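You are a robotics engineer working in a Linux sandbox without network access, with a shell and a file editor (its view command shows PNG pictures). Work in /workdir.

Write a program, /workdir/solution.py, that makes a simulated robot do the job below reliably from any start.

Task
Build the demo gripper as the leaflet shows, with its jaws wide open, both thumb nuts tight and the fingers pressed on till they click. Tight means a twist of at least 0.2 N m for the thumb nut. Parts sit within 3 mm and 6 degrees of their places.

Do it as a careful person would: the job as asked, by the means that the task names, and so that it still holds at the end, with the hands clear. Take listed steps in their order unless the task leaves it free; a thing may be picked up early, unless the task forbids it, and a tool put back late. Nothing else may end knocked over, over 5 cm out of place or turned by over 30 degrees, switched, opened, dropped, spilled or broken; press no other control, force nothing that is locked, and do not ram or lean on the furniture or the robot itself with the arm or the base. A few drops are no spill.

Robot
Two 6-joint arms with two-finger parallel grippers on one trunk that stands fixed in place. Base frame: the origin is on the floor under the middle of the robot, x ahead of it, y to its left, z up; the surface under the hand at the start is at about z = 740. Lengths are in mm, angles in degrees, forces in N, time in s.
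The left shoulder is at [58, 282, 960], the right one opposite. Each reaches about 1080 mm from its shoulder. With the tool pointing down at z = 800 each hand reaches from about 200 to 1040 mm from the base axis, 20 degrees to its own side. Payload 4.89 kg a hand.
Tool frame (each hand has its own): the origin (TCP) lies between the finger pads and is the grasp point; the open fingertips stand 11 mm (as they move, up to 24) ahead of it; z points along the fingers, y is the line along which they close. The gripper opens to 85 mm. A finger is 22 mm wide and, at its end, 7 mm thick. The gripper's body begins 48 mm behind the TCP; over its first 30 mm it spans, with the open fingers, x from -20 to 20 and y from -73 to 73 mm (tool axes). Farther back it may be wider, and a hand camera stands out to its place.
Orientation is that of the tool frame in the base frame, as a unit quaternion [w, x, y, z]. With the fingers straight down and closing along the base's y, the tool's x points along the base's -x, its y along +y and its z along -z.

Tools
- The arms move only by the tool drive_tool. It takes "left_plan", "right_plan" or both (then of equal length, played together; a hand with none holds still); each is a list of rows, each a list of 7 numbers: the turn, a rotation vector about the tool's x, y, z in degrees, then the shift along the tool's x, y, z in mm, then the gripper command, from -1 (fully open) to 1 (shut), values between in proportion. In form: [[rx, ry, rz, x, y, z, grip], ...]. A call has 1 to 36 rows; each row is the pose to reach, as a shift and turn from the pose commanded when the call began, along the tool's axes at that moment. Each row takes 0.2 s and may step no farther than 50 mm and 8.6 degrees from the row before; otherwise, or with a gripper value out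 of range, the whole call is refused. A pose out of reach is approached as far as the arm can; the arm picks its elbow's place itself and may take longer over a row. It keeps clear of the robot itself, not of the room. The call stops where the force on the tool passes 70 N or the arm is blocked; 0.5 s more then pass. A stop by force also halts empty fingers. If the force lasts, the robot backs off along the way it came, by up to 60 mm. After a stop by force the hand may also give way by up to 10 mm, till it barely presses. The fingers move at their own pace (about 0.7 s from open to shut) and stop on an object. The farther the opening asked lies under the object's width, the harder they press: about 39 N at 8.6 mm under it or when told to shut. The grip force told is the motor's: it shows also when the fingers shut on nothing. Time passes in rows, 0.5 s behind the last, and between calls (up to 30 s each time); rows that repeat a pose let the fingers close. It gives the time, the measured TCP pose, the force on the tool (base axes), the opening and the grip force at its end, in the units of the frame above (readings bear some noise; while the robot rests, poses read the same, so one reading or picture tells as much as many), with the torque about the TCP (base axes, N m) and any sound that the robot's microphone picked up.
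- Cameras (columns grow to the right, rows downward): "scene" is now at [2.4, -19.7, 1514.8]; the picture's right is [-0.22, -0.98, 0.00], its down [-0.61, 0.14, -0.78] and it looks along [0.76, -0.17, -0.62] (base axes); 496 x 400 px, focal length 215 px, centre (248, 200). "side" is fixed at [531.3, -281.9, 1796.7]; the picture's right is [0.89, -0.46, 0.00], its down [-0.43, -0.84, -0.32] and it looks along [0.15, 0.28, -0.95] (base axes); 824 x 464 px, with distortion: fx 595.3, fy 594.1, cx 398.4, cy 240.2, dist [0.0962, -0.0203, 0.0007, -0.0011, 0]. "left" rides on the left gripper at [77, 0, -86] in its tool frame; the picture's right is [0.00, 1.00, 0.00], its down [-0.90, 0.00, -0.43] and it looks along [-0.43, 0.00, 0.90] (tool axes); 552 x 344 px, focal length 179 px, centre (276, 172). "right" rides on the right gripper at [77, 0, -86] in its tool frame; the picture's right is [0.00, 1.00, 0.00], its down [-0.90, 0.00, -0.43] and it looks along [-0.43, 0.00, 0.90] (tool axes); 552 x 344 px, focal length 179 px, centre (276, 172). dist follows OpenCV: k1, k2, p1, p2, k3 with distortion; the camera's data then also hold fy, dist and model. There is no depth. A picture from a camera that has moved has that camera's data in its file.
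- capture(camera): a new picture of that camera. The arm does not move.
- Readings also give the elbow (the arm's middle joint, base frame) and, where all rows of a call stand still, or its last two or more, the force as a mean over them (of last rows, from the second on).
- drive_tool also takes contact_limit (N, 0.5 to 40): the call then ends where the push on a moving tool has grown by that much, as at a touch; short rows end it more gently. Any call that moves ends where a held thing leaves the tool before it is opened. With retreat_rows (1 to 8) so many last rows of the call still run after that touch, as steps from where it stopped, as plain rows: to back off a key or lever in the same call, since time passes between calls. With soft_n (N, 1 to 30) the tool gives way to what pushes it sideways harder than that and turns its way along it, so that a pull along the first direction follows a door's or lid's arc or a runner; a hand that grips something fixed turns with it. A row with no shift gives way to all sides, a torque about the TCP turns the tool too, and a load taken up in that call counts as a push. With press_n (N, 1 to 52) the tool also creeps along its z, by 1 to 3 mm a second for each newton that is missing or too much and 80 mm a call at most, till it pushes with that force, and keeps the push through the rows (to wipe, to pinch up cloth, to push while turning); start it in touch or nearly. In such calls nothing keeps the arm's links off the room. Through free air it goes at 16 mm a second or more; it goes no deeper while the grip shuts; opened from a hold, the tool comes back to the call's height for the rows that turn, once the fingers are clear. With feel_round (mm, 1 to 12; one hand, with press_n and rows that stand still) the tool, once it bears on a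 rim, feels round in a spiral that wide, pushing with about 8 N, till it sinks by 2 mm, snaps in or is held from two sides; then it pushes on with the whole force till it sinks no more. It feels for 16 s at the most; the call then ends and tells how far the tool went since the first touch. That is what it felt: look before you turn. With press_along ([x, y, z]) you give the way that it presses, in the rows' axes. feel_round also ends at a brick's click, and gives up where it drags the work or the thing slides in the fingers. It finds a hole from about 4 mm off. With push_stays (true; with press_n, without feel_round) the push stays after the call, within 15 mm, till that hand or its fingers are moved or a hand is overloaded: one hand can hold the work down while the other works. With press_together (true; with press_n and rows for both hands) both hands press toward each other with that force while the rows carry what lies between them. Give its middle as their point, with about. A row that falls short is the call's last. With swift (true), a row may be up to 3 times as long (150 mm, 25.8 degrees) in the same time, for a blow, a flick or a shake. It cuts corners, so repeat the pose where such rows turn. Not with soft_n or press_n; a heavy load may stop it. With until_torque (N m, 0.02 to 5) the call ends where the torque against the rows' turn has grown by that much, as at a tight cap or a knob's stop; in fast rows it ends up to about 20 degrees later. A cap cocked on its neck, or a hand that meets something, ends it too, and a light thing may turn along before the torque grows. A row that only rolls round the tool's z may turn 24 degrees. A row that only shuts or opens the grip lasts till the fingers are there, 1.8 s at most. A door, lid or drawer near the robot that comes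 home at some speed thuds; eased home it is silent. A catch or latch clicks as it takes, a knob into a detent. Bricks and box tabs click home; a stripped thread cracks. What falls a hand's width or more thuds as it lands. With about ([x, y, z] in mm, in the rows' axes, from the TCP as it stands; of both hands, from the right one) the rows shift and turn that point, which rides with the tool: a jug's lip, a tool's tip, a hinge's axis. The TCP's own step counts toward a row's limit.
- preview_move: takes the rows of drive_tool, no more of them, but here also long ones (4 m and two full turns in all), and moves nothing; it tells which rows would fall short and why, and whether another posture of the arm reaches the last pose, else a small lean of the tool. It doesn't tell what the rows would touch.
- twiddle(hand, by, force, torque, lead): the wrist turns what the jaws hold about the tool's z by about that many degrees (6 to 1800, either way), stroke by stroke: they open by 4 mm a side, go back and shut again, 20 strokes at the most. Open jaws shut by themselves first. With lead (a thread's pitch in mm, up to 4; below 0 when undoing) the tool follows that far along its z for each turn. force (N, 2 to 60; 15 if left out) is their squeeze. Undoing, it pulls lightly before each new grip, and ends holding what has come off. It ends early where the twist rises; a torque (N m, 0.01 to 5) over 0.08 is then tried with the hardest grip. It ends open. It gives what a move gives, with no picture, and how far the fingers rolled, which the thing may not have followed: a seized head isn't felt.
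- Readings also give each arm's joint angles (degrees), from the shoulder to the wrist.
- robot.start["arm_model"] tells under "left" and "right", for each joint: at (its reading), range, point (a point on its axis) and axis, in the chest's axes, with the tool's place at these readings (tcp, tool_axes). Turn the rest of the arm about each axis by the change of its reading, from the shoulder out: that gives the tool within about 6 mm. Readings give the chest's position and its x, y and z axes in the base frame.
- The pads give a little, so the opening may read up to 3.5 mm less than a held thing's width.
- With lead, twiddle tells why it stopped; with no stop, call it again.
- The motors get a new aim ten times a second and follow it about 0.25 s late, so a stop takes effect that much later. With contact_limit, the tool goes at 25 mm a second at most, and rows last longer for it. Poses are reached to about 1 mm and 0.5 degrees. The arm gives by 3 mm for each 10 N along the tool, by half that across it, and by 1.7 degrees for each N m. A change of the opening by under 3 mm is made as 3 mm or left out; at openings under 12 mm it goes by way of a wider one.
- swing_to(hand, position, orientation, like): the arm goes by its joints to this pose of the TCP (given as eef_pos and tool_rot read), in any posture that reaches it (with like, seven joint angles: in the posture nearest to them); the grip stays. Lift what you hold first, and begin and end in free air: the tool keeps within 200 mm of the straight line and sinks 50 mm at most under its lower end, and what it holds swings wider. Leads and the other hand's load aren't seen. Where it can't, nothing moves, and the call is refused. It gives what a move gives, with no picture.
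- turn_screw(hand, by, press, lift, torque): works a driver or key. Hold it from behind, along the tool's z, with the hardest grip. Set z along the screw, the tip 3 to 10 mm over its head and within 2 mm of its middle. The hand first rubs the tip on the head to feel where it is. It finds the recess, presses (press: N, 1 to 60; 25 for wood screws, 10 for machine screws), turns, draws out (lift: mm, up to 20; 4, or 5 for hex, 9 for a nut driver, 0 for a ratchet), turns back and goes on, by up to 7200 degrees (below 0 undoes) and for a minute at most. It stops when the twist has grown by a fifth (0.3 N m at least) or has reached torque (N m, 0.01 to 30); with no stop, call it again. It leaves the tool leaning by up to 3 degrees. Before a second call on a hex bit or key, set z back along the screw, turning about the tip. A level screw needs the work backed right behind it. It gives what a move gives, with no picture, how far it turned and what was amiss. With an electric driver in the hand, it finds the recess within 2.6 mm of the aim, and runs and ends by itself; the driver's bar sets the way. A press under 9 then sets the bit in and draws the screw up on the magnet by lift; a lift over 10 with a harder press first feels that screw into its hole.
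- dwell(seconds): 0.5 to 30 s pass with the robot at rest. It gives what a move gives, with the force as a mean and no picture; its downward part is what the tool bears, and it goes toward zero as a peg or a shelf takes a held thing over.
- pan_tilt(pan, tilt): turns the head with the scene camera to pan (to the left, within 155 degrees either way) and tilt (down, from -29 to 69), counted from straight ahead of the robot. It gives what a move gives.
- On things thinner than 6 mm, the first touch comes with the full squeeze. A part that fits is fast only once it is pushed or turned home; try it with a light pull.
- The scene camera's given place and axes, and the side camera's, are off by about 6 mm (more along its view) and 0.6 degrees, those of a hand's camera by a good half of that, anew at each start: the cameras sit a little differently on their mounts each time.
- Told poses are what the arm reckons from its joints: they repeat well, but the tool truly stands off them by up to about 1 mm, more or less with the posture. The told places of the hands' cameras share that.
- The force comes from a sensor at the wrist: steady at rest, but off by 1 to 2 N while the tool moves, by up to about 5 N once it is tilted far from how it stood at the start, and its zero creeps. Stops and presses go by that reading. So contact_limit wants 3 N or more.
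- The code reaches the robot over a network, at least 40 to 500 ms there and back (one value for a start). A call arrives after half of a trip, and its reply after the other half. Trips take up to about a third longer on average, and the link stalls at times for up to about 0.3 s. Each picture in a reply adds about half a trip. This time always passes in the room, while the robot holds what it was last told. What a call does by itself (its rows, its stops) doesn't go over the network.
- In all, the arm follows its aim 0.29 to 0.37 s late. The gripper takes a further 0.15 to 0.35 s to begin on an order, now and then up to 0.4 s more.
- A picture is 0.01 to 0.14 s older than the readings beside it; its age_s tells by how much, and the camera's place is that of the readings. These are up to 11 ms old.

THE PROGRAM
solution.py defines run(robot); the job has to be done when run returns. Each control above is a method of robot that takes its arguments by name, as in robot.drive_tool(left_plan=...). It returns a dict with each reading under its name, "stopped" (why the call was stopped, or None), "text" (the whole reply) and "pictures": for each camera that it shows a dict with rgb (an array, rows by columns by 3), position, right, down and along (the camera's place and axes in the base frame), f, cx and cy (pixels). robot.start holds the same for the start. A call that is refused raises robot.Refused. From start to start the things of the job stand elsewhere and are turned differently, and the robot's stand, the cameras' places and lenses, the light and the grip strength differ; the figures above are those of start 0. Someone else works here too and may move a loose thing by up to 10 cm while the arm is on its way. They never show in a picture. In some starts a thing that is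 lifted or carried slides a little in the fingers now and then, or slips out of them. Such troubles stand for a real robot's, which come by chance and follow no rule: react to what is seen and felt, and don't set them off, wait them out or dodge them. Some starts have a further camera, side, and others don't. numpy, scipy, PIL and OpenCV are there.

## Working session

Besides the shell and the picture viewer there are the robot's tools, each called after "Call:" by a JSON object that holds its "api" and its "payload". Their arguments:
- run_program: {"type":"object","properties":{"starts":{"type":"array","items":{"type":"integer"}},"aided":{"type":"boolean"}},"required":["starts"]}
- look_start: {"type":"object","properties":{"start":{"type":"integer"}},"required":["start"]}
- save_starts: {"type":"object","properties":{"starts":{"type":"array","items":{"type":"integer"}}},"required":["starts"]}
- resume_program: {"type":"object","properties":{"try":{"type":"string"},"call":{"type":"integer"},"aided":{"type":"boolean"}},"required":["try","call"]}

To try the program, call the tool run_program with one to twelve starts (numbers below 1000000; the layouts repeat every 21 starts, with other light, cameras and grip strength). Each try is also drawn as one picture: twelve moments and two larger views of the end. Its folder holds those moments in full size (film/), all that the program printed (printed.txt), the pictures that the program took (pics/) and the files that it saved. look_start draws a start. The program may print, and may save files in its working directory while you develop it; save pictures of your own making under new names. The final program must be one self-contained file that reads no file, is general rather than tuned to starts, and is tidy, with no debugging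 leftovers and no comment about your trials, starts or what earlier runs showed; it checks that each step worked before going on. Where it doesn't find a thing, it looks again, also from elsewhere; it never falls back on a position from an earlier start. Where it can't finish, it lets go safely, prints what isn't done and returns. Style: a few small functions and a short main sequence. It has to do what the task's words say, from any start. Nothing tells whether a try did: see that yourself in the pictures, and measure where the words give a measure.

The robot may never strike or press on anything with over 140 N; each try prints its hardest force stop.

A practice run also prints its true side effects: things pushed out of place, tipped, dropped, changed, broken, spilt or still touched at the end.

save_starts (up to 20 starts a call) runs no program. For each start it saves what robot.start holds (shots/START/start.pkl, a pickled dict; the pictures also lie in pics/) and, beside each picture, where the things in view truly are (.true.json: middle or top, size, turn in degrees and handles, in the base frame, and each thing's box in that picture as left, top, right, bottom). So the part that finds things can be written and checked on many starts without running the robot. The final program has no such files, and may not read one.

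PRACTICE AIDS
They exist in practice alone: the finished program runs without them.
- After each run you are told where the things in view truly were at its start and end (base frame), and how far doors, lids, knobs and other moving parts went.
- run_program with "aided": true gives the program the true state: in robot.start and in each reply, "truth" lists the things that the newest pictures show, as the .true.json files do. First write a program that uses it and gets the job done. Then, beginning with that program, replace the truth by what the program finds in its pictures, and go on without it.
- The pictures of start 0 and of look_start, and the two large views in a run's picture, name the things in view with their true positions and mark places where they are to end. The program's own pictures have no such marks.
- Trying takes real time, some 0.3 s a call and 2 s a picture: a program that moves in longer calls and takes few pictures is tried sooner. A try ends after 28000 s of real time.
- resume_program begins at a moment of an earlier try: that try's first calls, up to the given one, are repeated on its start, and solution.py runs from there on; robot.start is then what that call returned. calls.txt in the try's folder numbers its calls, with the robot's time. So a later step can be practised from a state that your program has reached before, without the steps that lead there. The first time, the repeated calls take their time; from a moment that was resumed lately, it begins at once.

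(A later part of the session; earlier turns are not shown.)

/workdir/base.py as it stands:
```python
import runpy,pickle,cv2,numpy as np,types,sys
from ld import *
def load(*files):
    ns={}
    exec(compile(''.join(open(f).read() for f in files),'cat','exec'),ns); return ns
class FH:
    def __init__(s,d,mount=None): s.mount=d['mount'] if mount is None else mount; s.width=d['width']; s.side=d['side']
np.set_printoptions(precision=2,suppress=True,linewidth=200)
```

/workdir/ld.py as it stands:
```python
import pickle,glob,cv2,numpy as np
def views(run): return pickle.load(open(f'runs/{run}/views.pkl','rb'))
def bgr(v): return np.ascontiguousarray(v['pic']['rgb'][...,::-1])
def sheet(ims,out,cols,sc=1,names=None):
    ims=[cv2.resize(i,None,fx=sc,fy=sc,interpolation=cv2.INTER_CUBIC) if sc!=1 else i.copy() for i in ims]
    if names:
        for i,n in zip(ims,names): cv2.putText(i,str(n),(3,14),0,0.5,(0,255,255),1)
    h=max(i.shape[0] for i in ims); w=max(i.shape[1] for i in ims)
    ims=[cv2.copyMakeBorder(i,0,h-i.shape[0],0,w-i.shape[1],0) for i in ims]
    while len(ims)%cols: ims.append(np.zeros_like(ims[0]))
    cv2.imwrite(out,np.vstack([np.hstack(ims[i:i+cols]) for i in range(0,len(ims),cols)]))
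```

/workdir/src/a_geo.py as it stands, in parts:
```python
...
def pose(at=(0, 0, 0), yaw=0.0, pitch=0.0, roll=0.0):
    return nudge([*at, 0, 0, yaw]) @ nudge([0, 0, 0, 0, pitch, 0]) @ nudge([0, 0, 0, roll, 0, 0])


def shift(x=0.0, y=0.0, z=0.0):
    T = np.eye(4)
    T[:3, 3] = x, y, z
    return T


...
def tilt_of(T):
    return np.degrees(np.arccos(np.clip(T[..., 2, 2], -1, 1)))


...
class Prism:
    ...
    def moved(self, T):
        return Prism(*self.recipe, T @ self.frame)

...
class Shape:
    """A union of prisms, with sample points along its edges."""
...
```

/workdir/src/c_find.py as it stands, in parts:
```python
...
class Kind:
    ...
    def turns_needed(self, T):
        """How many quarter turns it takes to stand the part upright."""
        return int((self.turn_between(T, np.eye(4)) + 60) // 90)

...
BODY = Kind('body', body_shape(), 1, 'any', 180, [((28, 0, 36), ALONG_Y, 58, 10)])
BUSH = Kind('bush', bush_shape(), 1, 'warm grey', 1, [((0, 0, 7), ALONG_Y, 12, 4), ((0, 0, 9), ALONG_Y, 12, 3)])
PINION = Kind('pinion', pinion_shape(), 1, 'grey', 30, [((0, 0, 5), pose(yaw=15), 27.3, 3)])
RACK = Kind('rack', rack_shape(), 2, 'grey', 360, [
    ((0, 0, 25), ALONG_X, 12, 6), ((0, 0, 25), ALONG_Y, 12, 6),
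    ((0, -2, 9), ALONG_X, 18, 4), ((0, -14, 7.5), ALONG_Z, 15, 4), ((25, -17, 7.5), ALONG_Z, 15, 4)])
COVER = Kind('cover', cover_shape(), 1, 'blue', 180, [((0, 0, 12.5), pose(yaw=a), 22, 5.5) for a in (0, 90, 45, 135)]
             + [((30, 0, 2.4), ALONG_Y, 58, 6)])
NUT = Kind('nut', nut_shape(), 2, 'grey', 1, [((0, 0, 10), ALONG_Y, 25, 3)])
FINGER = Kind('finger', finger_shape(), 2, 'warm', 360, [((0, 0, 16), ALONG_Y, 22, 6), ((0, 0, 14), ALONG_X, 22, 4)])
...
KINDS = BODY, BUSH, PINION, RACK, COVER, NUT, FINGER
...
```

```bash
cd /workdir && cat x1.py; echo ------; cat x2.py; echo ------; cat x3.py; echo -----; cat e1.py; ls runs runs/008_start11 runs/010_start21 shots | head -80
```

```text
SH = dict(body=body_shape(), bush=bush_shape(), pinion=pinion_shape(), rack=rack_shape(), cover=cover_shape(), nut=nut_shape(), finger=finger_shape())
NAMES = {'gripper body':'body','flanged bush':'bush','pinion gear':'pinion','jaw rack':'rack','gripper cover':'cover','thumb nut':'nut','gripper finger':'finger'}
GR = dict(bush=(3,12,90),pinion=(2,27.3,30),rack=(19,12,90),cover=(7,19.6,90),nut=(7,25,90),finger=(10,22,180))
def truth(robot):
    out={}
    for t in robot.start['truth']:
        if t['name'] in NAMES:
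            k=NAMES[t['name']]; T=pose((*t['centre'][:2],TABLE),t['yaw'])
            out.setdefault(k,[]).append(T@shift(*{'rack':(-25,7),'finger':(-1.5,0)}.get(k,(0,0))))
    return out
def up(T,dz): return shift(z=dz)@T
def at_z(T,z): return up(T,z-T[2,3])
def travel(h,T,z=900):
    s=h.move(at_z(h.tool,max(z,h.tool[2,3])),at_z(T,max(z,T[2,3])),T)
    if s: print('travel',s)
def pick(h,k,T,turn):
    tips,w,_=GR[k]; G=shift(z=tips)@pose(yaw=turn)@DOWN@shift(z=-fingertip(w))
    h.grip=1-(w+20)/42.5
    travel(h,up(T@G,45)); v=h.look(k+' pre')
    T2,sc=fit(v,SH[k],T,[3,3,0.5,0,0,3 if k not in('bush','nut') else 0])
    print(k,'seen',P(inv(T)@T2),round(sc,2)); T=T2
    h.move(T@G,step=20); print('  grasp err',P(inv(T@G)@h.tool))
    h.shut(); print('  width',h.width,h.reply[h.side+'_grasp_force'],h.force)
    h.move(up(h.tool,30),step=20); v=h.look(k+' held')
    H0=inv(G); Hh,sc=fit(v,SH[k],v.tool@H0,[1.5,0.3,0.5,0.5,2,2 if k not in('bush','nut') else 0],axes=v.tool)
    Hh=inv(v.tool)@Hh; print('  held',P(G@Hh),round(sc,2),h.width)
    return Hh
def hover(h,k,Hh,B,seat,gap,screens):
    travel(h,up(B@seat@inv(Hh),gap)); v=h.look(k+' hover')
    H2,sc=fit(v,SH[k],v.tool@Hh,[1.5,0.3,0.5,0.5,2,2 if k not in('bush','nut') else 0],axes=v.tool)
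    B2,sb=fit(v,SH['body'],B,[2,2,0.7,0.1,0.1,1],screens=[(SH[k],H2)]+[(SH[n],B@S) for n,S in screens])
    H2=inv(v.tool)@H2
    print('  hover held',P(inv(Hh)@H2),round(sc,2),'body',P(inv(B)@B2),round(sb,2))
    return H2,B2
def insert(h,k,Hh,B,seat,gap):
    goal=B@seat@inv(Hh)
    h.move(up(goal,gap)); print('  above',P(inv(goal)@h.tool),h.force)
    s=h.move(up(goal,-2),step=1.5,contact_limit=6)
    print('  insert',s,P(inv(goal)@h.tool),h.force)
    return goal
def release(h,k,B,seat,screens):
    h.open(GR[k][1]+10); h.move(up(h.tool,25),step=15); v=h.look(k+' placed')
    B2,sb=fit(v,SH['body'],B,[2,2,0.7,0.1,0.1,1],screens=[(SH[k],B@seat)]+[(SH[n],B@S) for n,S in screens])
    T,sc=fit(v,SH[k],B2@seat,[1,1,1,0.5,0.5,3 if k not in('bush','nut') else 0],screens=[(SH['body'],B2)]+[(SH[n],B@S) for n,S in screens])
    print('  placed',P(inv(B2)@T),round(sc,2),'body',P(inv(B)@B2),round(sb,2))
    screens.append((k,inv(B2)@T))
def best_turn(h,T,goal,turns):
    return min(turns,key=lambda a:max(abs(h.twist(X@pose(yaw=a)@DOWN)) for X in (T,goal)))
def run(robot):
    W=truth(robot); hands=[Hand(robot,s) for s in('left','right')]
    B0=W['body'][0]; BB={}
    for h in hands:
        h.mount,sc=mount_from_pads(h.look('pads')); print(h.side,P(inv(MOUNT)@h.mount),sc)
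        h.park=pose((560,430*h.sign,1000))@DOWN; h.move(h.park)
    for h in hands:
        vs=[]
        for a in (-90,0,90):
            travel(h,pose((*B0[:2,3],880),a+h.wrist(B0@DOWN)[0])@DOWN@shift(-25)); vs.append(h.look('cal'))
        h.mount,BB[h.side],sc=mount_from_views(vs,SH['body'],B0); print(h.side,P(inv(MOUNT)@h.mount),P(BB[h.side]),sc)
        travel(h,h.park)
    done=[]
    steps=[('bush',0,shift(z=47),13),('pinion',0,shift(z=49),11),('rack',0,pose((-49,0,45)),15),('rack',1,pose((49,0,45),180),15),('cover',0,shift(z=60),23),
           ('nut',0,shift(0,37.1,65),15),('nut',1,shift(0,-37.1,65),15),('finger',0,pose((-49,0,65.5)),18),('finger',1,pose((49,0,65.5),180),18)]
    for k,i,seat,gap in steps:
        T=W[k][i]; h=max(hands,key=lambda h:h.slack(up(T@DOWN,100))); B=BB[h.side]
        for o in hands:
            if o is not h and apart(o.tool,o.park)>20: travel(o,o.park)
        if k in('bush','nut'):
            T=pose(T[:3,3],h.wrist(T@DOWN)[0]); turn=0
            seat=seat@pose(yaw=min((0,180) if k=='nut' else (90,270),key=lambda a:abs(h.twist(B@pose(yaw=a)@DOWN))))
            if k=='nut': seat=seat@pose(yaw=90 if h.twist(B@seat@DOWN)<0 else -90)
        elif k=='pinion':
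            turn=min(range(15,360,30),key=lambda a:abs(h.twist(T@pose(yaw=a)@DOWN)))
            a=min((75,105,255,285),key=lambda a:abs(h.twist(B@pose(yaw=a)@DOWN))); seat=seat@pose(yaw=a-turn)
        else: turn=best_turn(h,T,B@seat,dict(rack=(0,90,180,270),cover=(0,90,180,270),finger=(0,180))[k])
        print('==',k,h.side,turn,h.reply['time'])
        Hh=pick(h,k,T,turn)
        Hh,B=hover(h,k,Hh,B,seat,gap+5,done)
        goal=insert(h,k,Hh,B,seat,gap+2)
        if k=='nut':
            for _ in range(4):
                o=h.read(robot.twiddle(hand=h.side,by=1800,force=15,torque=0.3,lead=1.0)); print('  tw',P(inv(goal)@h.tool),{a:b for a,b in o.items() if 'left' not in a and 'right' not in a and a not in('text','pictures')})
                if h.tool[2,3]-goal[2,3]<1: break
        if k=='finger':
            o=h.drive([h.tool]*10,press_n=30); print('  press',P(inv(goal)@h.tool),h.force,{a:b for a,b in o.items() if 'left' not in a and 'right' not in a and a not in('text','pictures')})
        release(h,k,B,seat,done)
    for h in hands: travel(h,h.park,930)
------

SH = dict(body=body_shape(), bush=bush_shape(), pinion=pinion_shape(), rack=rack_shape(), cover=cover_shape(), nut=nut_shape(), finger=finger_shape())
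NAMES = {'gripper body':'body','flanged bush':'bush','pinion gear':'pinion','jaw rack':'rack','gripper cover':'cover','thumb nut':'nut','gripper finger':'finger'}
GR = dict(bush=(3,12,90),pinion=(2,27.3,30),rack=(19,12,90),cover=(7,22,90),nut=(7,25,90),finger=(10,22,180))
def truths(lst):
    out=[]
    for t in lst or []:
        if t['name'] in NAMES:
            k=NAMES[t['name']]; T=pose((*t['centre'][:2],TABLE),t['yaw'])
            out.append((k,T@shift(*{'rack':(-25,7),'finger':(-1.5,0)}.get(k,(0,0)))))
    return out
def merge(W,new):
    for k,T in new:
        if not any(k==k2 and apart(T,T2)<5 for k2,T2 in W): W.append((k,T))
def up(T,dz): return shift(z=dz)@T
def at_z(T,z): return up(T,z-T[2,3])
def travel(h,T,z=900):
    s=h.move(at_z(h.tool,max(z,h.tool[2,3])),at_z(T,max(z,T[2,3])),T)
    if s: print('travel',s)
def begin(robot):
    hands=[Hand(robot,s) for s in('left','right')]
    for h in hands:
        h.park=pose((560,430*h.sign,1000))@DOWN; h.move(h.park)
    return hands
def show(v,W):
    for t in v.truth or []:
        if t['name'] in NAMES:
            (k,T),=truths([t])
            if t['tilt']>3 or not any(k==k2 and apart(T,T2)<4 for k2,T2 in W): print('      changed:',k,t['centre'],t['yaw'],t['tilt'])
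def run(robot):
    W=truths(robot.start['truth']); hands=begin(robot)
    for h in hands:
        for i,y in enumerate((400,220,40)):
            travel(h,pose((760,y*h.sign,930),-90*h.sign)@DOWN); v=h.look('survey'); merge(W,truths(v.truth))
            if i==0: h.mount,sc=mount_from_pads(v); print('mount',P(inv(MOUNT)@h.mount),sc)
        travel(h,pose((720,200*h.sign,980))@DOWN); v=h.look('survey2'); merge(W,truths(v.truth))
        travel(h,h.park)
    print(len(W),[(k,T[:2,3]) for k,T in W])
    for h in hands:
      for n,(k,T) in enumerate(list(W)):
        if max(hands,key=lambda h:h.slack(up(T@DOWN,100))) is not h: continue
        head=h.wrist(T@DOWN)[0]
        A=next(A for A in (pose((*T[:2,3],740),head,-p)@DOWN@shift(z=-130) for p in (0,10,20,30,40)) if h.slack(A)>10 and h.slack(at_z(A,900))>0)
        h.grip=-1.0
        travel(h,A); v=h.look(k+' above'); print('==',k,T[:2,3],h.reply['time']); show(v,W)
        if k=='body' or h.slack(at_z(T@DOWN,900))<10: continue
        tips,w,per=GR[k]
        near=[X for k2,X in truths(v.truth) if k2==k and apart(X,T)<120]
        if not near: continue
        T=min(near,key=lambda X:apart(X,T)); W[n]=(k,T)
        def room(a):
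            G=T@pose(yaw=a)
            return min(np.linalg.norm(apply(inv(G),X[:3,3]+(0,0,0))*(1,0.5,0))-{'body':70,'cover':50,'rack':30}.get(k2,0) for k2,X in W if X is not T)
        turn=max([a+(15 if k=='pinion' else 0) for a in range(0,360,per) if abs(h.twist(T@pose(yaw=a)@DOWN))<120],key=room)
        G=shift(z=tips)@pose(yaw=turn)@DOWN@shift(z=-fingertip(w)); h.grip=1-(w+16)/42.5
        travel(h,up(T@G,45),860); v=h.look(k+' pre'); show(v,W)
        near=[X for k2,X in truths(v.truth) if k2==k and apart(X,T)<4]
        if not near: continue
        T,sc=fit(v,SH[k],T,[3,3,0.5,0,0,3 if k not in('bush','nut') else 0])
        if h.move(T@G,step=5,contact_limit=10): h.move(up(h.tool,100)); continue
        h.shut(); w0=h.width; out=[]
        for X in (up(T@G,30),up(T@G,120),shift(-80)@up(T@G,120),up(T@G,30)):
            h.move(X); out.append(h.width)
            if h.width<w0-3: break
        v=h.look(k+' held'); Hh,sc=fit(v,SH[k],v.tool@inv(G),[3,0.3,3,0.5,4,2 if k not in('bush','nut') else 0],axes=v.tool)
        print('   widths',w0,out,'held',P(G@inv(v.tool)@Hh),round(sc,2))
        if h.width>w0-3: h.move(up(T@G,8),step=20); h.move(up(T@G,-1),step=2,contact_limit=6)
        h.open(w+16); h.move(up(h.tool,100)); v=h.look(k+' after'); show(v,W)
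      travel(h,h.park)
------

SH = dict(body=body_shape(), bush=bush_shape(), pinion=pinion_shape(), rack=rack_shape(), cover=cover_shape(), nut=nut_shape(), finger=finger_shape())
NAMES = {'gripper body':'body','flanged bush':'bush','pinion gear':'pinion','jaw rack':'rack','gripper cover':'cover','thumb nut':'nut','gripper finger':'finger'}
GR = dict(bush=(3,12,90),pinion=(2,27.3,30),rack=(19,12,90),cover=(7,22,90),nut=(7,25,90),finger=(10,22,180))
def truths(lst):
    out=[]
    for t in lst or []:
        if t['name'] in NAMES:
            k=NAMES[t['name']]; T=pose((*t['centre'][:2],TABLE),t['yaw'])
            out.append((k,T@shift(*{'rack':(-25,7),'finger':(-1.5,0)}.get(k,(0,0)))))
    return out
def merge(W,new):
    for k,T in new:
        if not any(k==k2 and apart(T,T2)<5 for k2,T2 in W): W.append((k,T))
def up(T,dz): return shift(z=dz)@T
def at_z(T,z): return up(T,z-T[2,3])
def travel(h,T,z=900):
    s=h.move(at_z(h.tool,max(z,h.tool[2,3])),at_z(T,max(z,T[2,3])),T)
    if s: print('travel',s)
def begin(robot):
    hands=[Hand(robot,s) for s in('left','right')]
    for h in hands:
        h.park=pose((560,430*h.sign,1000))@DOWN; h.move(h.park)
    return hands
def run(robot):
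    W=truths(robot.start['truth']); hands=begin(robot); h=hands[1]
    B=[T for k,T in W if k=='body'][0]
    travel(h,pose((760,-150,930))@DOWN); h.mount,sc=mount_from_pads(h.look('pads')); print(sc)
    G=max((shift(x,0,25)@pose(yaw=a)@pose(pitch=-p)@DOWN@shift(z=-fingertip(57)) for x in (-26,26) for a in (0,180) for p in (15,)),key=lambda G:h.slack(B@G))
    print(P(G),h.slack(B@G),h.slack(up(B@G,80)))
    travel(h,up(B@G,70),880); v=h.look('body'); B,sc=fit(v,SH['body'],B,[3,3,1,0,0,2]); print(P(B),sc)
    h.move(B@G,step=10,contact_limit=10); h.shut(); print(h.width,h.force)
    for dz in 1,2,3,5,10,20,70:
        h.move(up(B@G,dz),step=10); o=h.read(robot.dwell(seconds=0.6)); print(dz,h.force,o['right_torque'],h.width)
    v=h.look('held'); B2,sc=fit(v,SH['body'],up(B,70),[3,3,3,3,3,3]); print(P(inv(up(B,70))@B2),sc)
    N=pose((770,-330,TABLE),yaw_of(B)+45)
    h.move(up(N@G,70),step=20); h.move(up(N@G,5),step=20);h.move(up(N@G,-2),step=2,contact_limit=20); print(h.force,P(inv(N@G)@h.tool))
    h.move(shift(-15)@N@G,step=3); print(h.force)
    h.open(85); h.move(up(h.tool,100)); h.look('end'); travel(h,h.park)
-----
from base import *
import time
from multiprocessing import Pool
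cv2.setNumThreads(1)
globals().update(load('src/a_geo.py','src/b_vis.py','src/c_find.py','x0.py'))
def one(run):
    out=[]
    for i,d in enumerate(views(run)):
        if not(d['tag'].startswith('survey') or d['tag'].endswith('above') or d['tag'].endswith('pre')): continue
        v=View(d['pic'],FH(d,views_mount[run][d['side']])); t0=time.time(); F=find(Colours(v),[Thing(k,np.eye(4)) for k in KINDS]); dt=time.time()-t0
        tr=[(k,T) for (k,T),t in zip(truths(d['truth']),[t for t in d['truth'] if t['name'] in NAMES]) if t['tilt']<3]
        hit=set()
        for f in F:
            m=[(j,T) for j,(k,T) in enumerate(tr) if k==f.kind.name and apart(T,f.pose)<8 and (f.kind.round or abs(wrap(yaw_of(T)-yaw_of(f.pose),f.kind.period))<8)]
            if m: hit.add(m[0][0])
            out.append((run,i,d['tag'],f.kind.name,'ok' if m else 'false',f.quality,getattr(f,'info',None),f.pose[:2,3],dt))
        for j,(k,T) in enumerate(tr):
            if j not in hit: out.append((run,i,d['tag'],k,'miss',v.share_seen(SH[k],T)*(np.linalg.norm(T[:3,3]-v.camera[:3,3])<1.5*(v.camera[2,3]-TABLE)),None,T[:2,3],dt))
    return out
runs=sorted(r[5:] for r in glob.glob('runs/010*'))
views_mount={r:{d['side']:d['mount'] for d in views(r)} for r in runs}
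if __name__=='__main__':
    for k in KINDS: print(k.name,[(round(tilt_of(r)),r[2,:3].round(2).tolist()) for r in k.rests])
    with Pool(2) as p: R=sum(p.map(one,runs),[])
    pickle.dump(R,open('e1.pkl','wb'))
    print('time',np.mean([r[-1] for r in R]))
    for k in SH:
        ok=[r for r in R if r[3]==k and r[4]=='ok']; fa=[r for r in R if r[3]==k and r[4]=='false']; mi=[r for r in R if r[3]==k and r[4]=='miss' and r[5]>0.95]
        print(k,len(ok),'q',np.percentile([r[5] for r in ok],[0,5,25,50,95]),'false',len(fa),np.sort([r[5] for r in fa])[::-1][:6],'miss',len(mi))
        if 0: print('    colour',np.percentile([r[6][4:] for r in ok if r[5]>0.3],[0,2,50,98,100],axis=0).T.round(2).tolist())

    for run in runs:
        S=[r for r in R if r[0]==run and r[2]=='survey' and r[4]!='miss']; S.sort(key=lambda r:-r[5]); line=[]
        for k in KINDS:
            kept=[]
            for r in S:
                if r[3]==k.name and all(np.linalg.norm(r[7]-o[7])>15 for o in kept): kept.append(r)
            line.append(k.name+' '+' '.join(f"{r[5]:.2f}{'' if r[4]=='ok' else '!'}" for r in kept[:k.count])+(f' ({kept[k.count][5]:.2f})' if len(kept)>k.count else ''))
        print(run,' | '.join(line))
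    for tag in 'above','pre':
      for k in SH:
        q=[max([r[5] for r in R if r[:2]==key and r[3]==k and r[4]=='ok']+[0]) for key in {r[:2] for r in R if r[2]==k+' '+tag}]
        if q: print(k,tag,np.sort(q)[:6])
runs:
003_start0
004_start0
005_start0
006_start0
007_start0
008_start11
009_start13
010_start21
010_start22
010_start23
010_start24
010_start25
010_start26
010_start27
010_start28
010_start29
010_start30
010_start31
010_start32

runs/008_start11:
calls.txt
film
film.png
pics
printed.txt
solution.py
views.pkl

runs/010_start21:
calls.txt
film
film.png
pics
printed.txt
solution.py
views.pkl

shots:
0
1
10
11
12
13
14
15
16
17
18
19
2
20
21
22
23
3
4
5
6
7
8
9
```

View /workdir/start0/pics/000_scene.png

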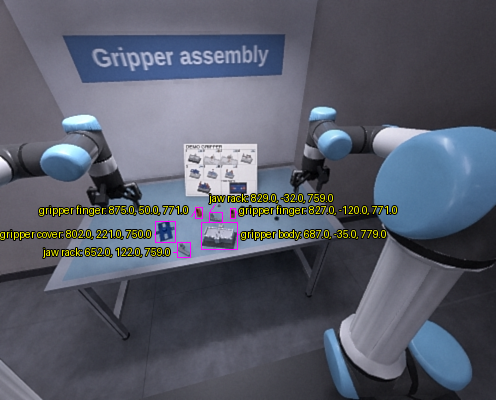

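```bash
cd /workdir && cat runs/008_start11/printed.txt | cut -c1-330 | head -120
```

```text
left [-0.2 2.0 -4.6] r[0. 0. 0.] 0.7086513225345648
right [-0.2 -0.3 -8.7] r[-0.   0.  -0.1] 0.6203291999104688
left [-0.2 1.1 -4.3] r[-0.5  0.   0.1] [725.6 32.4 741.0] r[ -0.1   0.1 151.1] 0.6529922885413314
right [0.4 -0.7 -8.9] r[-0.2 -0.1 -0. ] [724.9 31.6 739.1] r[ -0.    0.1 151.2] 0.6168343810673065
== bush left 0 23.1
bush seen [0.8 1.3 0.0] r[0. 0. 0.] 0.66
  grasp err [0.2 0.3 0.6] r[0.  0.  0.2]
   t=49.7 left stopped=None F=[-0.2  1.1  1. ] w=11.6 :: left_mean force: [-0.22, 0.73, 0.35] | right_mean force: [0.41, 0.34, -0.13]
  width 11.6 29.4 [-0.2  1.1  1. ]
  held [0.3 0.2 -0.0] r[-0.1 -0.2 -0. ] 0.52 11.6
  hover held [0.4 -0.1 -0.1] r[-0.  -0.2 -0. ] 0.5 body [0.0 0.3 0.3] r[-0.1  0.  -0. ] 0.6
  above [-0.1 0.3 -15.2] r[-0.1 -0.3 -0.1] [-0.2  1.2 -0.2]
   t=59.9 left stopped=stopped in row 9 (left hand): the force on the tool changed by as much as was asked; the commanded pose now lies on the row's line, as far along as the tool got F=[0.2 1.3 0.2] w=11.6 :: stopped in row 9 (left hand): the force on the tool changed by as much as was asked; the commanded pose now lies on the 
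  insert stopped in row 9 (left hand): the force on the tool changed by as much as was asked; the commanded pose now lies on the row's line, as far along as the tool got [-1.0 0.1 -8.7] r[ 0.1 -0.2 -0.1] [0.2 1.3 0.2]
   t=61.2 left stopped=None F=[-0.5  1.4 -0.4] w=22.0 :: left_mean force: [0.06, 1.43, 0.03] | right_mean force: [0.56, 0.43, -0.07]
  placed [-0.2 -0.5 46.9] r[  0.1   0.  -90. ] 0.52 body [0.0 -0.1 -0.3] r[-0.1 -0.   0.2] 0.6
== pinion left 45 63.0
pinion seen [1.0 2.0 0.1] r[0.  0.  0.6] 0.75
  grasp err [0.4 0.2 0.6] r[0.  0.  0.1]
   t=71.5 left stopped=None F=[0.1 1.1 0.3] w=27.3 :: left_mean force: [0.01, 0.89, 0.23] | right_mean force: [0.52, 0.47, -0.09]
  width 27.3 28.5 [0.1 1.1 0.3]
  held [0.2 0.3 0.1] r[ 0.  -0.1 -1.2] 0.52 27.3
  hover held [0.1 0.5 0.2] r[ 0.3 -0.5  0.9] 0.55 body [0.3 0.2 0.0] r[-0.1  0.1  0. ] 0.6
  above [0.4 0.0 -12.7] r[0.  0.1 0.2] [-0.2  0.8  0.1]
   t=81.1 left stopped=stopped in row 8 (left hand): the force on the tool changed by as much as was asked; the commanded pose now lies on the row's line, as far along as the tool got F=[0.3 1.9 0.4] w=27.3 :: stopped in row 8 (left hand): the force on the tool changed by as much as was asked; the commanded pose now lies on the 
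  insert stopped in row 8 (left hand): the force on the tool changed by as much as was asked; the commanded pose now lies on the row's line, as far along as the tool got [-0.9 0.1 -6.8] r[0.1 0.  0.2] [0.3 1.9 0.4]
   t=82.4 left stopped=None F=[0.3 0.8 0.1] w=37.1 :: left_mean force: [0.36, 1.25, 0.23] | right_mean force: [0.55, 0.43, -0.03]
  placed [0.2 -0.2 49.2] r[  -0.1   -0.  -148.8] 0.73 body [-0.0 -0.2 -0.1] r[-0.1  0.  -0. ] 0.64
== rack left 90 84.1
rack seen [0.4 1.1 0.4] r[ 0.   0.  -0.2] 0.77
  grasp err [0.4 0.6 0.7] r[-0.1 -0.   0. ]
   t=92.4 left stopped=None F=[-0.7  0.8 -0.1] w=11.9 :: left_mean force: [-0.35, 0.77, 0.09] | right_mean force: [0.37, 0.24, 0.01]
  width 11.9 28.8 [-0.7  0.8 -0.1]
  held [0.1 0.2 0.4] r[-0.5 -0.1  0. ] 0.63 11.9
  hover held [0.1 -0.2 0.4] r[ 0.5 -0.1 -0.2] 0.59 body [0.2 -0.2 -0.1] r[ 0.  -0.1 -0.1] 0.65
  above [-0.2 -0.2 -17.1] r[-0.  -0.1  0.2] [-0.1  1.2 -1.6]
  insert None [-0.6 0.2 1.5] r[ 0.2  0.1 -0.1] [-3.2 -0.4  0.8]
   t=106.3 left stopped=None F=[ 0.3  0.4 -0.2] w=22.3 :: left_mean force: [0.06, 0.26, -0.26] | right_mean force: [0.28, 0.01, 0.1]
  placed [-49.2 -0.3 44.7] r[0.1 0.  0.3] 0.73 body [-0.3 0.1 0.1] r[ 0.1 -0.1 -0.1] 0.67
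== rack left 0 108.1
rack seen [1.5 0.6 0.4] r[0.  0.  0.1] 0.62
  grasp err [-0.1 -0.7 -0.3] r[0.1 0.1 0.2]
   t=117.7 left stopped=None F=[0.1 0.2 0.3] w=11.9 :: left_mean force: [-0.11, 0.28, 0.33] | right_mean force: [0.3, 0.01, 0.08]
  width 11.9 28.9 [0.1 0.2 0.3]
  held [-0.2 -0.0 -0.1] r[-0.1  0.   1.1] 0.69 11.9
  hover held [-0.1 0.0 -0.1] r[-0.   0.3  0.4] 0.63 body [0.2 0.1 -0.1] r[ 0.  -0.  -0.2] 0.65
  above [-0.3 -0.3 -17.1] r[-0.2  0.  -0.3] [ 0.   0.7 -1.8]
  insert None [-0.5 0.4 0.7] r[-0.2 -0.2 -0.1] [3.3 0.6 0.7]
   t=128.7 left stopped=None F=[ 0.   1.  -0.9] w=22.3 :: left_mean force: [1.0, 1.01, -0.19] | right_mean force: [0.3, -0.06, 0.32]
  placed [49.2 -0.3 45.2] r[ -0.1   0.2 179.7] 0.66 body [0.1 0.1 0.1] r[ 0.  0. -0.] 0.66
== cover left 90 130.5
cover seen [-0.1 1.3 0.6] r[ 0.   0.  -0.4] 0.76
  grasp err [-0.6 -0.4 0.1] r[-0.  -0.4 -0. ]
   t=139.3 left stopped=None F=[-0.5  0.4 -0.1] w=22.0 :: left_mean force: [-0.08, 0.26, -0.03] | right_mean force: [0.35, -0.14, 0.27]
  width 22.0 29.5 [-0.5  0.4 -0.1]
  held [-0.0 -0.8 0.3] r[-0.3 -0.1 -0.2] 0.78 22.0
  hover held [0.1 -0.0 0.0] r[-0.1  0.1  0. ] 0.72 body [0.1 -0.2 0.0] r[ 0.1 -0.  -0.1] 0.64
  above [-0.2 -0.5 -24.5] r[0.  0.1 0.2] [-0.1  1.4 -1. ]
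  insert None [0.2 0.1 0.3] r[0.1 0.2 0.2] [0.2 1.  0.5]
   t=154.2 left stopped=None F=[0.5 1.3 0.3] w=29.9 :: left_mean force: [0.1, 1.11, 0.23] | right_mean force: [0.32, -0.18, 0.24]
  placed [-0.5 -0.4 59.4] r[-0.3  0.   0.3] 0.74 body [0.1 0.5 0.3] r[ 0.  -0.  -0.2] 0.62
== nut left 0 156.0
nut seen [1.8 0.7 0.1] r[ 0.  0. -0.] 0.75
  grasp err [-0.0 -0.5 -0.1] r[-0.3  0.1 -0.1]
   t=165.8 left stopped=None F=[ 0.6  0.8 -0.2] w=24.9 :: left_mean force: [0.56, 0.5, -0.04] | right_mean force: [0.39, -0.17, 0.11]
  width 24.9 29.1 [ 0.6  0.8 -0.2]
  held [0.1 -0.0 -0.1] r[ 0.   1.2 -0. ] 0.64 24.9
  hover held [0.2 0.0 0.0] r[-0.1 -1.6 -0. ] 0.69 body [0.4 -1.4 -0.5] r[-0.1  0.  -0. ] 0.66
  above [0.5 0.2 -16.9] r[ 0.2 -0.2 -0.1] [-0.4  0.6 -0.3]
   t=176.4 left stopped=stopped in row 13 (left hand): the force on the tool changed by as much as was asked; the commanded pose now lies on the row's line, as far along as the tool got F=[0.1 0.7 0.1] w=24.4 :: stopped in row 13 (left hand): the force on the tool changed by as much as was asked; the commanded pose now lies on t
  insert stopped in row 13 (left hand): the force on the tool changed by as much as was asked; the commanded pose now lies on the row's line, as far along as the tool got [0.5 -0.4 -4.8] r[-0.2  0.1 -0.1] [0.1 0.7 0.1]
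   t=243.6 left stopped=None F=[-0.6 -0.5 -0.7] w=37.1 :: left_mean force: [-0.14, 0.05, -0.7] | right_mean force: [0.33, -0.02, 0.15] | fingers rolled: 1140.0 | strokes: 7
  tw [1.4 -0.5 -2.2] r[  -0.5   -0.9 -120.1] {'stopped': None, 'time': 243.6, 'chest position': [-0.1, 0.1, 959.9], 'chest axes': [[1.0, 0.0, 0.0], [0.0, 1.0, 0.0], [0.0, 0.0, 1.0]], 'head pan, tilt': [11.4, 41.9], 'fingers rolled': 1140.0, 'strokes': 7, 'truth': [{'name': 'gripper body', 'centre': [725.0, 32.0, 779.0], 'size': 
   t=307.1 left stopped=None F=[-0.1  1.1 -0.3] w=37.7 :: left_mean force: [-0.15, 1.02, -0.39] | right_mean force: [0.46, 0.09, 0.12] | fingers rolled: 900.0 | strokes: 6
  tw [1.6 0.0 -1.7] r[   0.3   -1.6 -120.7] {'stopped': None, 'time': 307.1, 'chest position': [-0.1, 0.1, 959.9], 'chest axes': [[1.0, 0.0, 0.0], [0.0, 1.0, 0.0], [0.0, 0.0, 1.0]], 'head pan, tilt': [11.4, 41.9], 'fingers rolled': 900.0, 'strokes': 6, 'truth': [{'name': 'gripper body', 'centre': [725.0, 32.0, 779.0], 'size': [1
   t=334.4 left stopped=the twist at the wrist rose to the torque asked for F=[ 0.   0.7 -0.4] w=37.7 :: left_mean force: [-0.11, 0.65, -0.32] | right_mean force: [0.46, 0.15, 0.13] | fingers rolled: 158.0 | strokes: 3 | stopped: the twist at the wrist rose to the torque asked for
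  tw [1.2 -0.5 -1.2] r[   0.8   -1.6 -147.5] {'stopped': 'the twist at the wrist rose to the torque asked for', 'time': 334.4, 'chest position': [-0.1, 0.1, 959.9], 'chest axes': [[1.0, 0.0, 0.0], [0.0, 1.0, 0.0], [0.0, 0.0, 1.0]], 'head pan, tilt': [11.4, 41.9], 'fingers rolled': 158.0, 'strokes': 3, 'truth': [{'name': 'gripper
   t=398.8 left stopped=None F=[-0.1  0.7 -0.4] w=37.7 :: left_mean force: [-0.12, 1.0, -0.65] | right_mean force: [0.44, 0.18, 0.0] | fingers rolled: 438.0 | strokes: 7
  tw [1.3 -0.4 -1.1] r[ -2.3   0.8 123.9] {'stopped': None, 'time': 398.8, 'chest position': [-0.1, 0.1, 959.9], 'chest axes': [[1.0, 0.0, 0.0], [0.0, 1.0, 0.0], [0.0, 0.0, 1.0]], 'head pan, tilt': [11.4, 41.9], 'fingers rolled': 438.0, 'strokes': 7, 'truth': [{'name': 'gripper body', 'centre': [725.0, 32.0, 779.0], 'size': [150
   t=400.4 left stopped=None F=[-0.4  1.  -0.6] w=34.8 :: left_mean force: [-0.18, 0.95, -0.64] | right_mean force: [0.45, 0.18, -0.01]
  placed [0.1 36.5 65.2] r[ -0.    0.1 -90. ] 0.64 body [0.0 1.5 0.2] r[-0.   0.1 -0.1] 0.79
== nut right 0 41.3
nut seen [0.3 -0.3 -0.2] r[ 0.  0. -0.] 0.69
  grasp err [0.0 0.3 -0.1] r[-0.2 -0.   0.2]
   t=415.1 right stopped=None F=[0.4 0.2 0.2] w=25.2 :: left_mean force: [0.49, 0.32, -0.66] | right_mean force: [0.41, 0.17, 0.35]
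  width 25.2 28.6 [0.4 0.2 0.2]
  held [-0.2 0.1 -0.5] r[-0.   1.2 -0. ] 0.58 25.2
  hover held [-0.1 0.0 -0.4] r[-0.   0.2 -0. ] 0.6 body [0.3 0.2 -0.0] r[-0.   0.  -0.2] 0.69
  above [-0.4 -0.3 -17.6] r[-0.2  0.2  0.1] [ 0.5 -0.1  0.1]
   t=424.8 right stopped=stopped in row 11 (right hand): the force on the tool changed by as much as was asked; the commanded pose now lies on the row's line, as far along as the tool got F=[0.  0.2 0.6] w=25.2 :: stopped in row 11 (right hand): the force on the tool changed by as much as was asked; the commanded pose now lies o
  insert stopped in row 11 (right hand): the force on the tool changed by as much as was asked; the commanded pose now lies on the row's line, as far along as the tool got [-0.1 -0.3 -5.0] r[-0.2  0.2 -0.4] [0.  0.2 0.6]
   t=491.1 right stopped=None F=[ 0.3  0.1 -0.1] w=38.0 :: left_mean force: [0.05, 0.59, -0.51] | right_mean force: [0.52, 0.12, -0.05] | fingers rolled: 1090.0 | strokes: 7
  tw [-0.4 0.4 -3.2] r[  -0.     1.4 -170.9] {'stopped': None, 'time': 491.1, 'chest position': [-0.1, 0.1, 959.9], 'chest axes': [[1.0, 0.0, 0.0], [0.0, 1.0, 0.0], [0.0, 0.0, 1.0]], 'head pan, tilt': [11.4, 41.9], 'fingers rolled': 1090.0, 'strokes': 7, 'truth': [{'name': 'gripper body', 'centre': [725.0, 32.0, 779.0], 'size': 
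   t=555.8 right stopped=None F=[ 0.5 -0.3  0.1] w=37.7 :: left_mean force: [0.17, 0.84, -0.34] | right_mean force: [0.38, -0.31, 0.18] | fingers rolled: 900.0 | strokes: 6
  tw [-1.0 0.6 -1.6] r[  -0.1    2.1 -171.3] {'stopped': None, 'time': 555.8, 'chest position': [-0.1, 0.1, 959.9], 'chest axes': [[1.0, 0.0, 0.0], [0.0, 1.0, 0.0], [0.0, 0.0, 1.0]], 'head pan, tilt': [11.4, 41.9], 'fingers rolled': 900.0, 'strokes': 6, 'truth': [{'name': 'gripper body', 'centre': [724.0, 33.0, 779.0], 'size': [
   t=601.8 right stopped=the twist at the wrist rose to the torque asked for F=[ 1.2  1.9 -0.3] w=36.5 :: left_mean force: [-0.04, 1.22, -0.29] | right_mean force: [1.24, 1.46, -0.33] | fingers rolled: 226.0 | strokes: 5 | stopped: the twist at the wrist rose to the torque asked for
  tw [-1.1 0.5 -1.6] r[ 1.  -0.9 73. ] {'stopped': 'the twist at the wrist rose to the torque asked for', 'time': 601.8, 'chest position': [-0.1, 0.1, 959.9], 'chest axes': [[1.0, 0.0, 0.0], [0.0, 1.0, 0.0], [0.0, 0.0, 1.0]], 'head pan, tilt': [11.4, 41.9], 'fingers rolled': 226.0, 'strokes': 5, 'truth': [{'name': 'gripper body'
   t=663.6 right stopped=None F=[0.6 0.3 0.1] w=57.7 :: left_mean force: [-0.45, 0.87, -0.55] | right_mean force: [0.58, -0.03, 0.28] | fingers rolled: 471.0 | strokes: 8
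  tw [-0.2 0.7 -1.7] r[   0.4    2.3 -165.3] {'stopped': None, 'time': 663.6, 'chest position': [-0.1, 0.1, 959.9], 'chest axes': [[1.0, 0.0, 0.0], [0.0, 1.0, 0.0], [0.0, 0.0, 1.0]], 'head pan, tilt': [11.4, 41.9], 'fingers rolled': 471.0, 'strokes': 8, 'truth': [{'name': 'gripper body', 'centre': [725.0, 33.0, 779.0], 'size': [
   t=665.1 right stopped=None F=[ 0.5 -0.1  0. ] w=34.8 :: left_mean force: [-0.46, 0.85, -0.55] | right_mean force: [0.74, -0.08, 0.16]
  placed [0.1 -37.5 64.4] r[ -0.1  -0.  -90. ] 0.63 body [0.1 -0.2 -0.3] r[ 0.  -0.   0.3] 0.54
== finger left 180 406.5
finger seen [-0.8 -1.1 -0.2] r[0.  0.  0.8] 0.58
  grasp err [-0.0 -0.4 0.0] r[-0.1  0.1 -0.1]
   t=680.9 left stopped=None F=[-0.1  0.1 -0.2] w=22.0 :: left_mean force: [0.02, 0.26, -0.12] | right_mean force: [0.67, 0.22, 0.01]
  width 22.0 29.0 [-0.1  0.1 -0.2]
  held [0.2 -0.1 0.7] r[ 0.2 -0.2  0. ] 0.6 22.0
  hover held [0.3 0.1 0.5] r[ 0.1  0.6 -0.1] 0.67 body [0.2 -0.3 0.1] r[0.  0.  0.1] 0.85
  above [0.2 0.1 -19.3] r[-0.1 -0.2  0.2] [-0.1  1.2 -0.6]
  insert None [-0.4 -0.1 -0.3] r[ 0.1  0.  -0.2] [-1.3  1.4  3.1]
   t=693.6 left stopped=None F=[-4.   4.8 28.6] w=22.0 :: left_mean force: [-4.91, 4.1, 24.47] | right_mean force: [0.58, 0.31, -0.15] | heard: snap
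  press [-0.8 0.1 3.0] r[-0.1 -0.4 -0.2] [-4.   4.8 28.6] {'stopped': None, 'time': 693.6, 'chest position': [-0.7, 0.0, 960.0], 'chest axes': [[1.0, 0.0, 0.0008], [0.0, 1.0, -0.0001], [-0.0008, 0.0001, 1.0]], 'head pan, tilt': [11.4, 41.9], 'heard': 'snap', 'truth': [{'name': 'gripper body', 'centre': [725.0, 33.0, 779.0], 'siz
   t=695.8 left stopped=None F=[-0.6  1.5  0.2] w=31.9 :: left_mean force: [-0.5, 1.33, 0.18] | right_mean force: [0.37, 0.18, -0.29]
  placed [-49.4 -0.1 64.8] r[-0.   0.2 -0.5] 0.56 body [0.1 -0.0 0.0] r[-0. -0.  0.] 0.87
== finger left 0 697.6
finger seen [0.3 1.2 0.2] r[ 0.  0. -1.] 0.55
  grasp err [-0.3 -0.0 -0.4] r[ 0.   0.2 -0.3]
   t=706.2 left stopped=None F=[0.5 0.5 0.3] w=22.0 :: left_mean force: [0.25, 0.75, 0.18] | right_mean force: [0.36, 0.2, -0.36]
  width 22.0 28.5 [0.5 0.5 0.3]
  held [-0.8 0.0 0.3] r[-0.   0.5  0.5] 0.54 22.0
```

View /workdir/runs/008_start11/film.png

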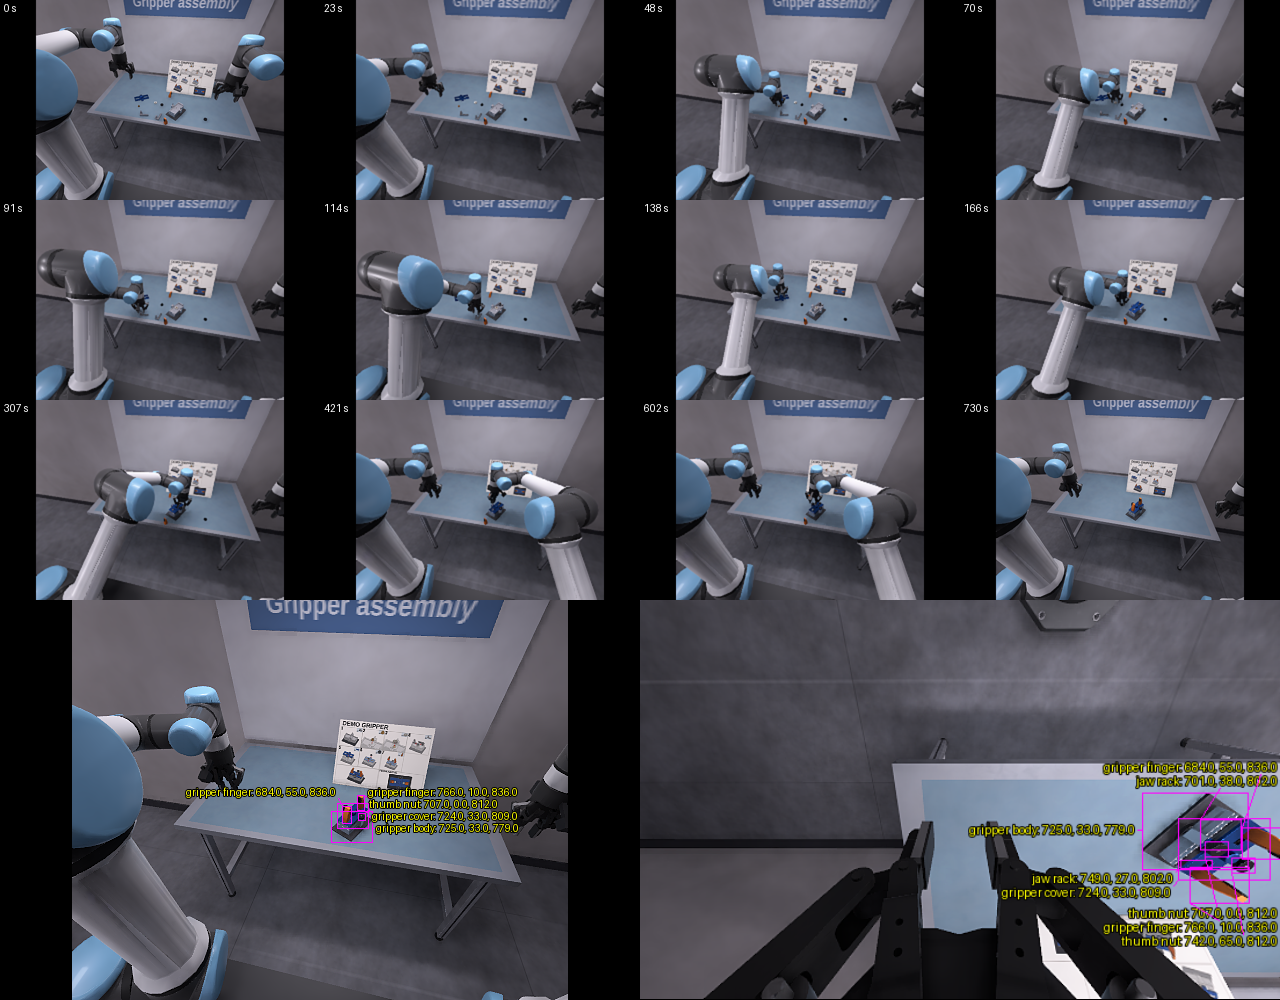

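```bash
cd /workdir && df -h . | tail -1; du -sh runs; ls runs/010_start21/pics | head -5; cat > g1.py <<'E'
from base import *
import time
globals().update(load('src/a_geo.py','src/b_vis.py','src/c_find.py'))
for k in KINDS:
    t=time.time(); G,w,c=k.grasps; t1=time.time()
    r=k.rests
    print(k.name,len(G),round(t1-t,2),'straight',(tilt_of(G)>179).sum(),sorted(set(np.round(180-tilt_of(G)).astype(int).tolist())),'\n    rests',round(time.time()-t1,2),[(round(tilt_of(x)),x[2,:3].round(2).tolist(),k.turns_needed(x)) for x in r])
t=time.time()
S=Shape([p.moved(T) for k,T in [(BODY,np.eye(4)),(BUSH,shift(z=47)),(PINION,shift(z=49)),(RACK,pose((-49,0,45))),(RACK,pose((49,0,45),180)),(COVER,shift(z=60)),(NUT,shift(0,37.1,65)),(NUT,shift(0,-37.1,65)),(FINGER,pose((-49,0,65.5)))] for p in k.shape.prisms],2)
print(time.time()-t,len(S.points),len(S.cloud),time.time()-t)
E
python3 g1.py; cat lst.py | head -20; ls shots/0 shots/0/pics
```

```text
/dev/vda        252G  2.1G   80G   3% /
592M	runs
000_left.json
000_left.png
000_right.json
000_right.png
000_scene.json
body 1184 5.48 straight 80 [0, 7, 8, 15, 22, 30, 38, 45, 52, 60, 68, 75, 82, 90, 97, 105] 
    rests 0.35 [(0, [0.0, 0.0, 1.0], 0), (163, [-0.29, 0.0, -0.96], 2), (96, [0.0, -0.99, -0.11], 1), (102, [0.98, 0.0, -0.22], 1)]
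bush 12576 2.47 straight 1008 [0, 7, 8, 15, 22, 23, 30, 38, 45, 52, 60, 68, 75, 82, 90, 97, 98, 105] 
    rests 0.35 [(0, [0.0, 0.0, 1.0], 0), (108, [-0.95, 0.0, -0.31], 1), (180, [-0.0, 0.0, -1.0], 2)]
pinion 12096 1.82 straight 252 [0, 7, 8, 15, 22, 30, 38, 45, 52, 60, 68, 75, 82, 90, 97, 98, 105, 112, 113, 120, 128, 135, 142, 150, 158, 165, 172, 180] 
    rests 0.03 [(0, [0.0, 0.0, 1.0], 0), (90, [0.87, 0.5, 0.0], 1)]
rack 4418 5.21 straight 96 [0, 7, 8, 15, 22, 30, 38, 45, 52, 60, 68, 75, 82, 90, 97, 98, 105, 112, 113, 120, 128, 135, 142, 150, 158, 165, 172, 180] 
    rests 0.02 [(0, [0.0, 0.0, 1.0], 0), (90, [0.0, 1.0, 0.0], 1), (90, [1.0, 0.0, 0.0], 1), (90, [-0.39, -0.92, 0.0], 1), (129, [0.0, 0.78, -0.63], 2)]
cover 8280 8.08 straight 420 [0, 7, 8, 15, 22, 30, 38, 45, 52, 60, 68, 75, 82, 90, 97, 105, 112, 113, 120, 128, 135, 142, 150, 158, 165, 172, 180] 
    rests 0.04 [(0, [0.0, 0.0, 1.0], 0), (180, [-0.0, 0.0, -1.0], 2)]
nut 24192 3.22 straight 504 [0, 7, 8, 15, 22, 23, 30, 38, 45, 52, 60, 68, 75, 82, 90, 97, 98, 105, 112, 113, 120, 127, 128, 135, 142, 150, 157, 158, 165, 172, 180] 
    rests 0.74 [(0, [0.0, 0.0, 1.0], 0), (90, [-1.0, 0.0, 0.0], 1), (180, [-0.0, 0.0, -1.0], 2), (43, [-0.68, 0.0, 0.74], 1)]
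finger 3450 2.25 straight 42 [0, 7, 8, 15, 22, 30, 38, 45, 52, 60, 68, 75, 82, 90, 97, 98, 105, 112, 113, 120, 128, 135, 142, 150, 158, 165, 172, 180] 
    rests 0.02 [(0, [0.0, 0.0, 1.0], 0), (106, [0.68, 0.68, -0.27], 1), (109, [0.95, 0.0, -0.32], 1), (85, [-1.0, 0.0, 0.08], 1), (90, [0.0, 1.0, 0.0], 1), (90, [0.0, -1.0, 0.0], 1)]
0.6407375335693359 4295 9283 0.6722784042358398
import json,glob,pickle,os
for s in range(24):
    d=pickle.load(open(f'shots/{s}/start.pkl','rb'))
    th={}
    for f in glob.glob(f'shots/{s}/pics/*.true.json'):
        for t in json.load(open(f))['things']:
            th[(t['name'],tuple(t['centre']))]=t
    print(s,list(d['pictures']),d['left_eef_pos'],d['right_eef_pos'],d['chest position'],d['chest axes'][0],d['head pan, tilt'], d['pictures']['left']['f'], d['pictures']['right']['f'], d['pictures']['scene']['f'])
    print('   ', '; '.join(f"{k[0].split()[-1]} {[int(x) for x in k[1]]} {t['yaw']:.0f}"+(f" tilt{t['tilt']}" if t['tilt'] else '') for k,t in sorted(th.items())))
    print('   ', set((k[0],tuple(t['size'])) for k,t in th.items()) if s<4 else '')
shots/0:
pics
start.pkl

shots/0/pics:
000_left.json
000_left.png
000_left.true.json
000_right.json
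000_right.png
000_right.true.json
000_scene.json
000_scene.png
000_scene.true.json
000_side.json
000_side.png
000_side.true.json
```

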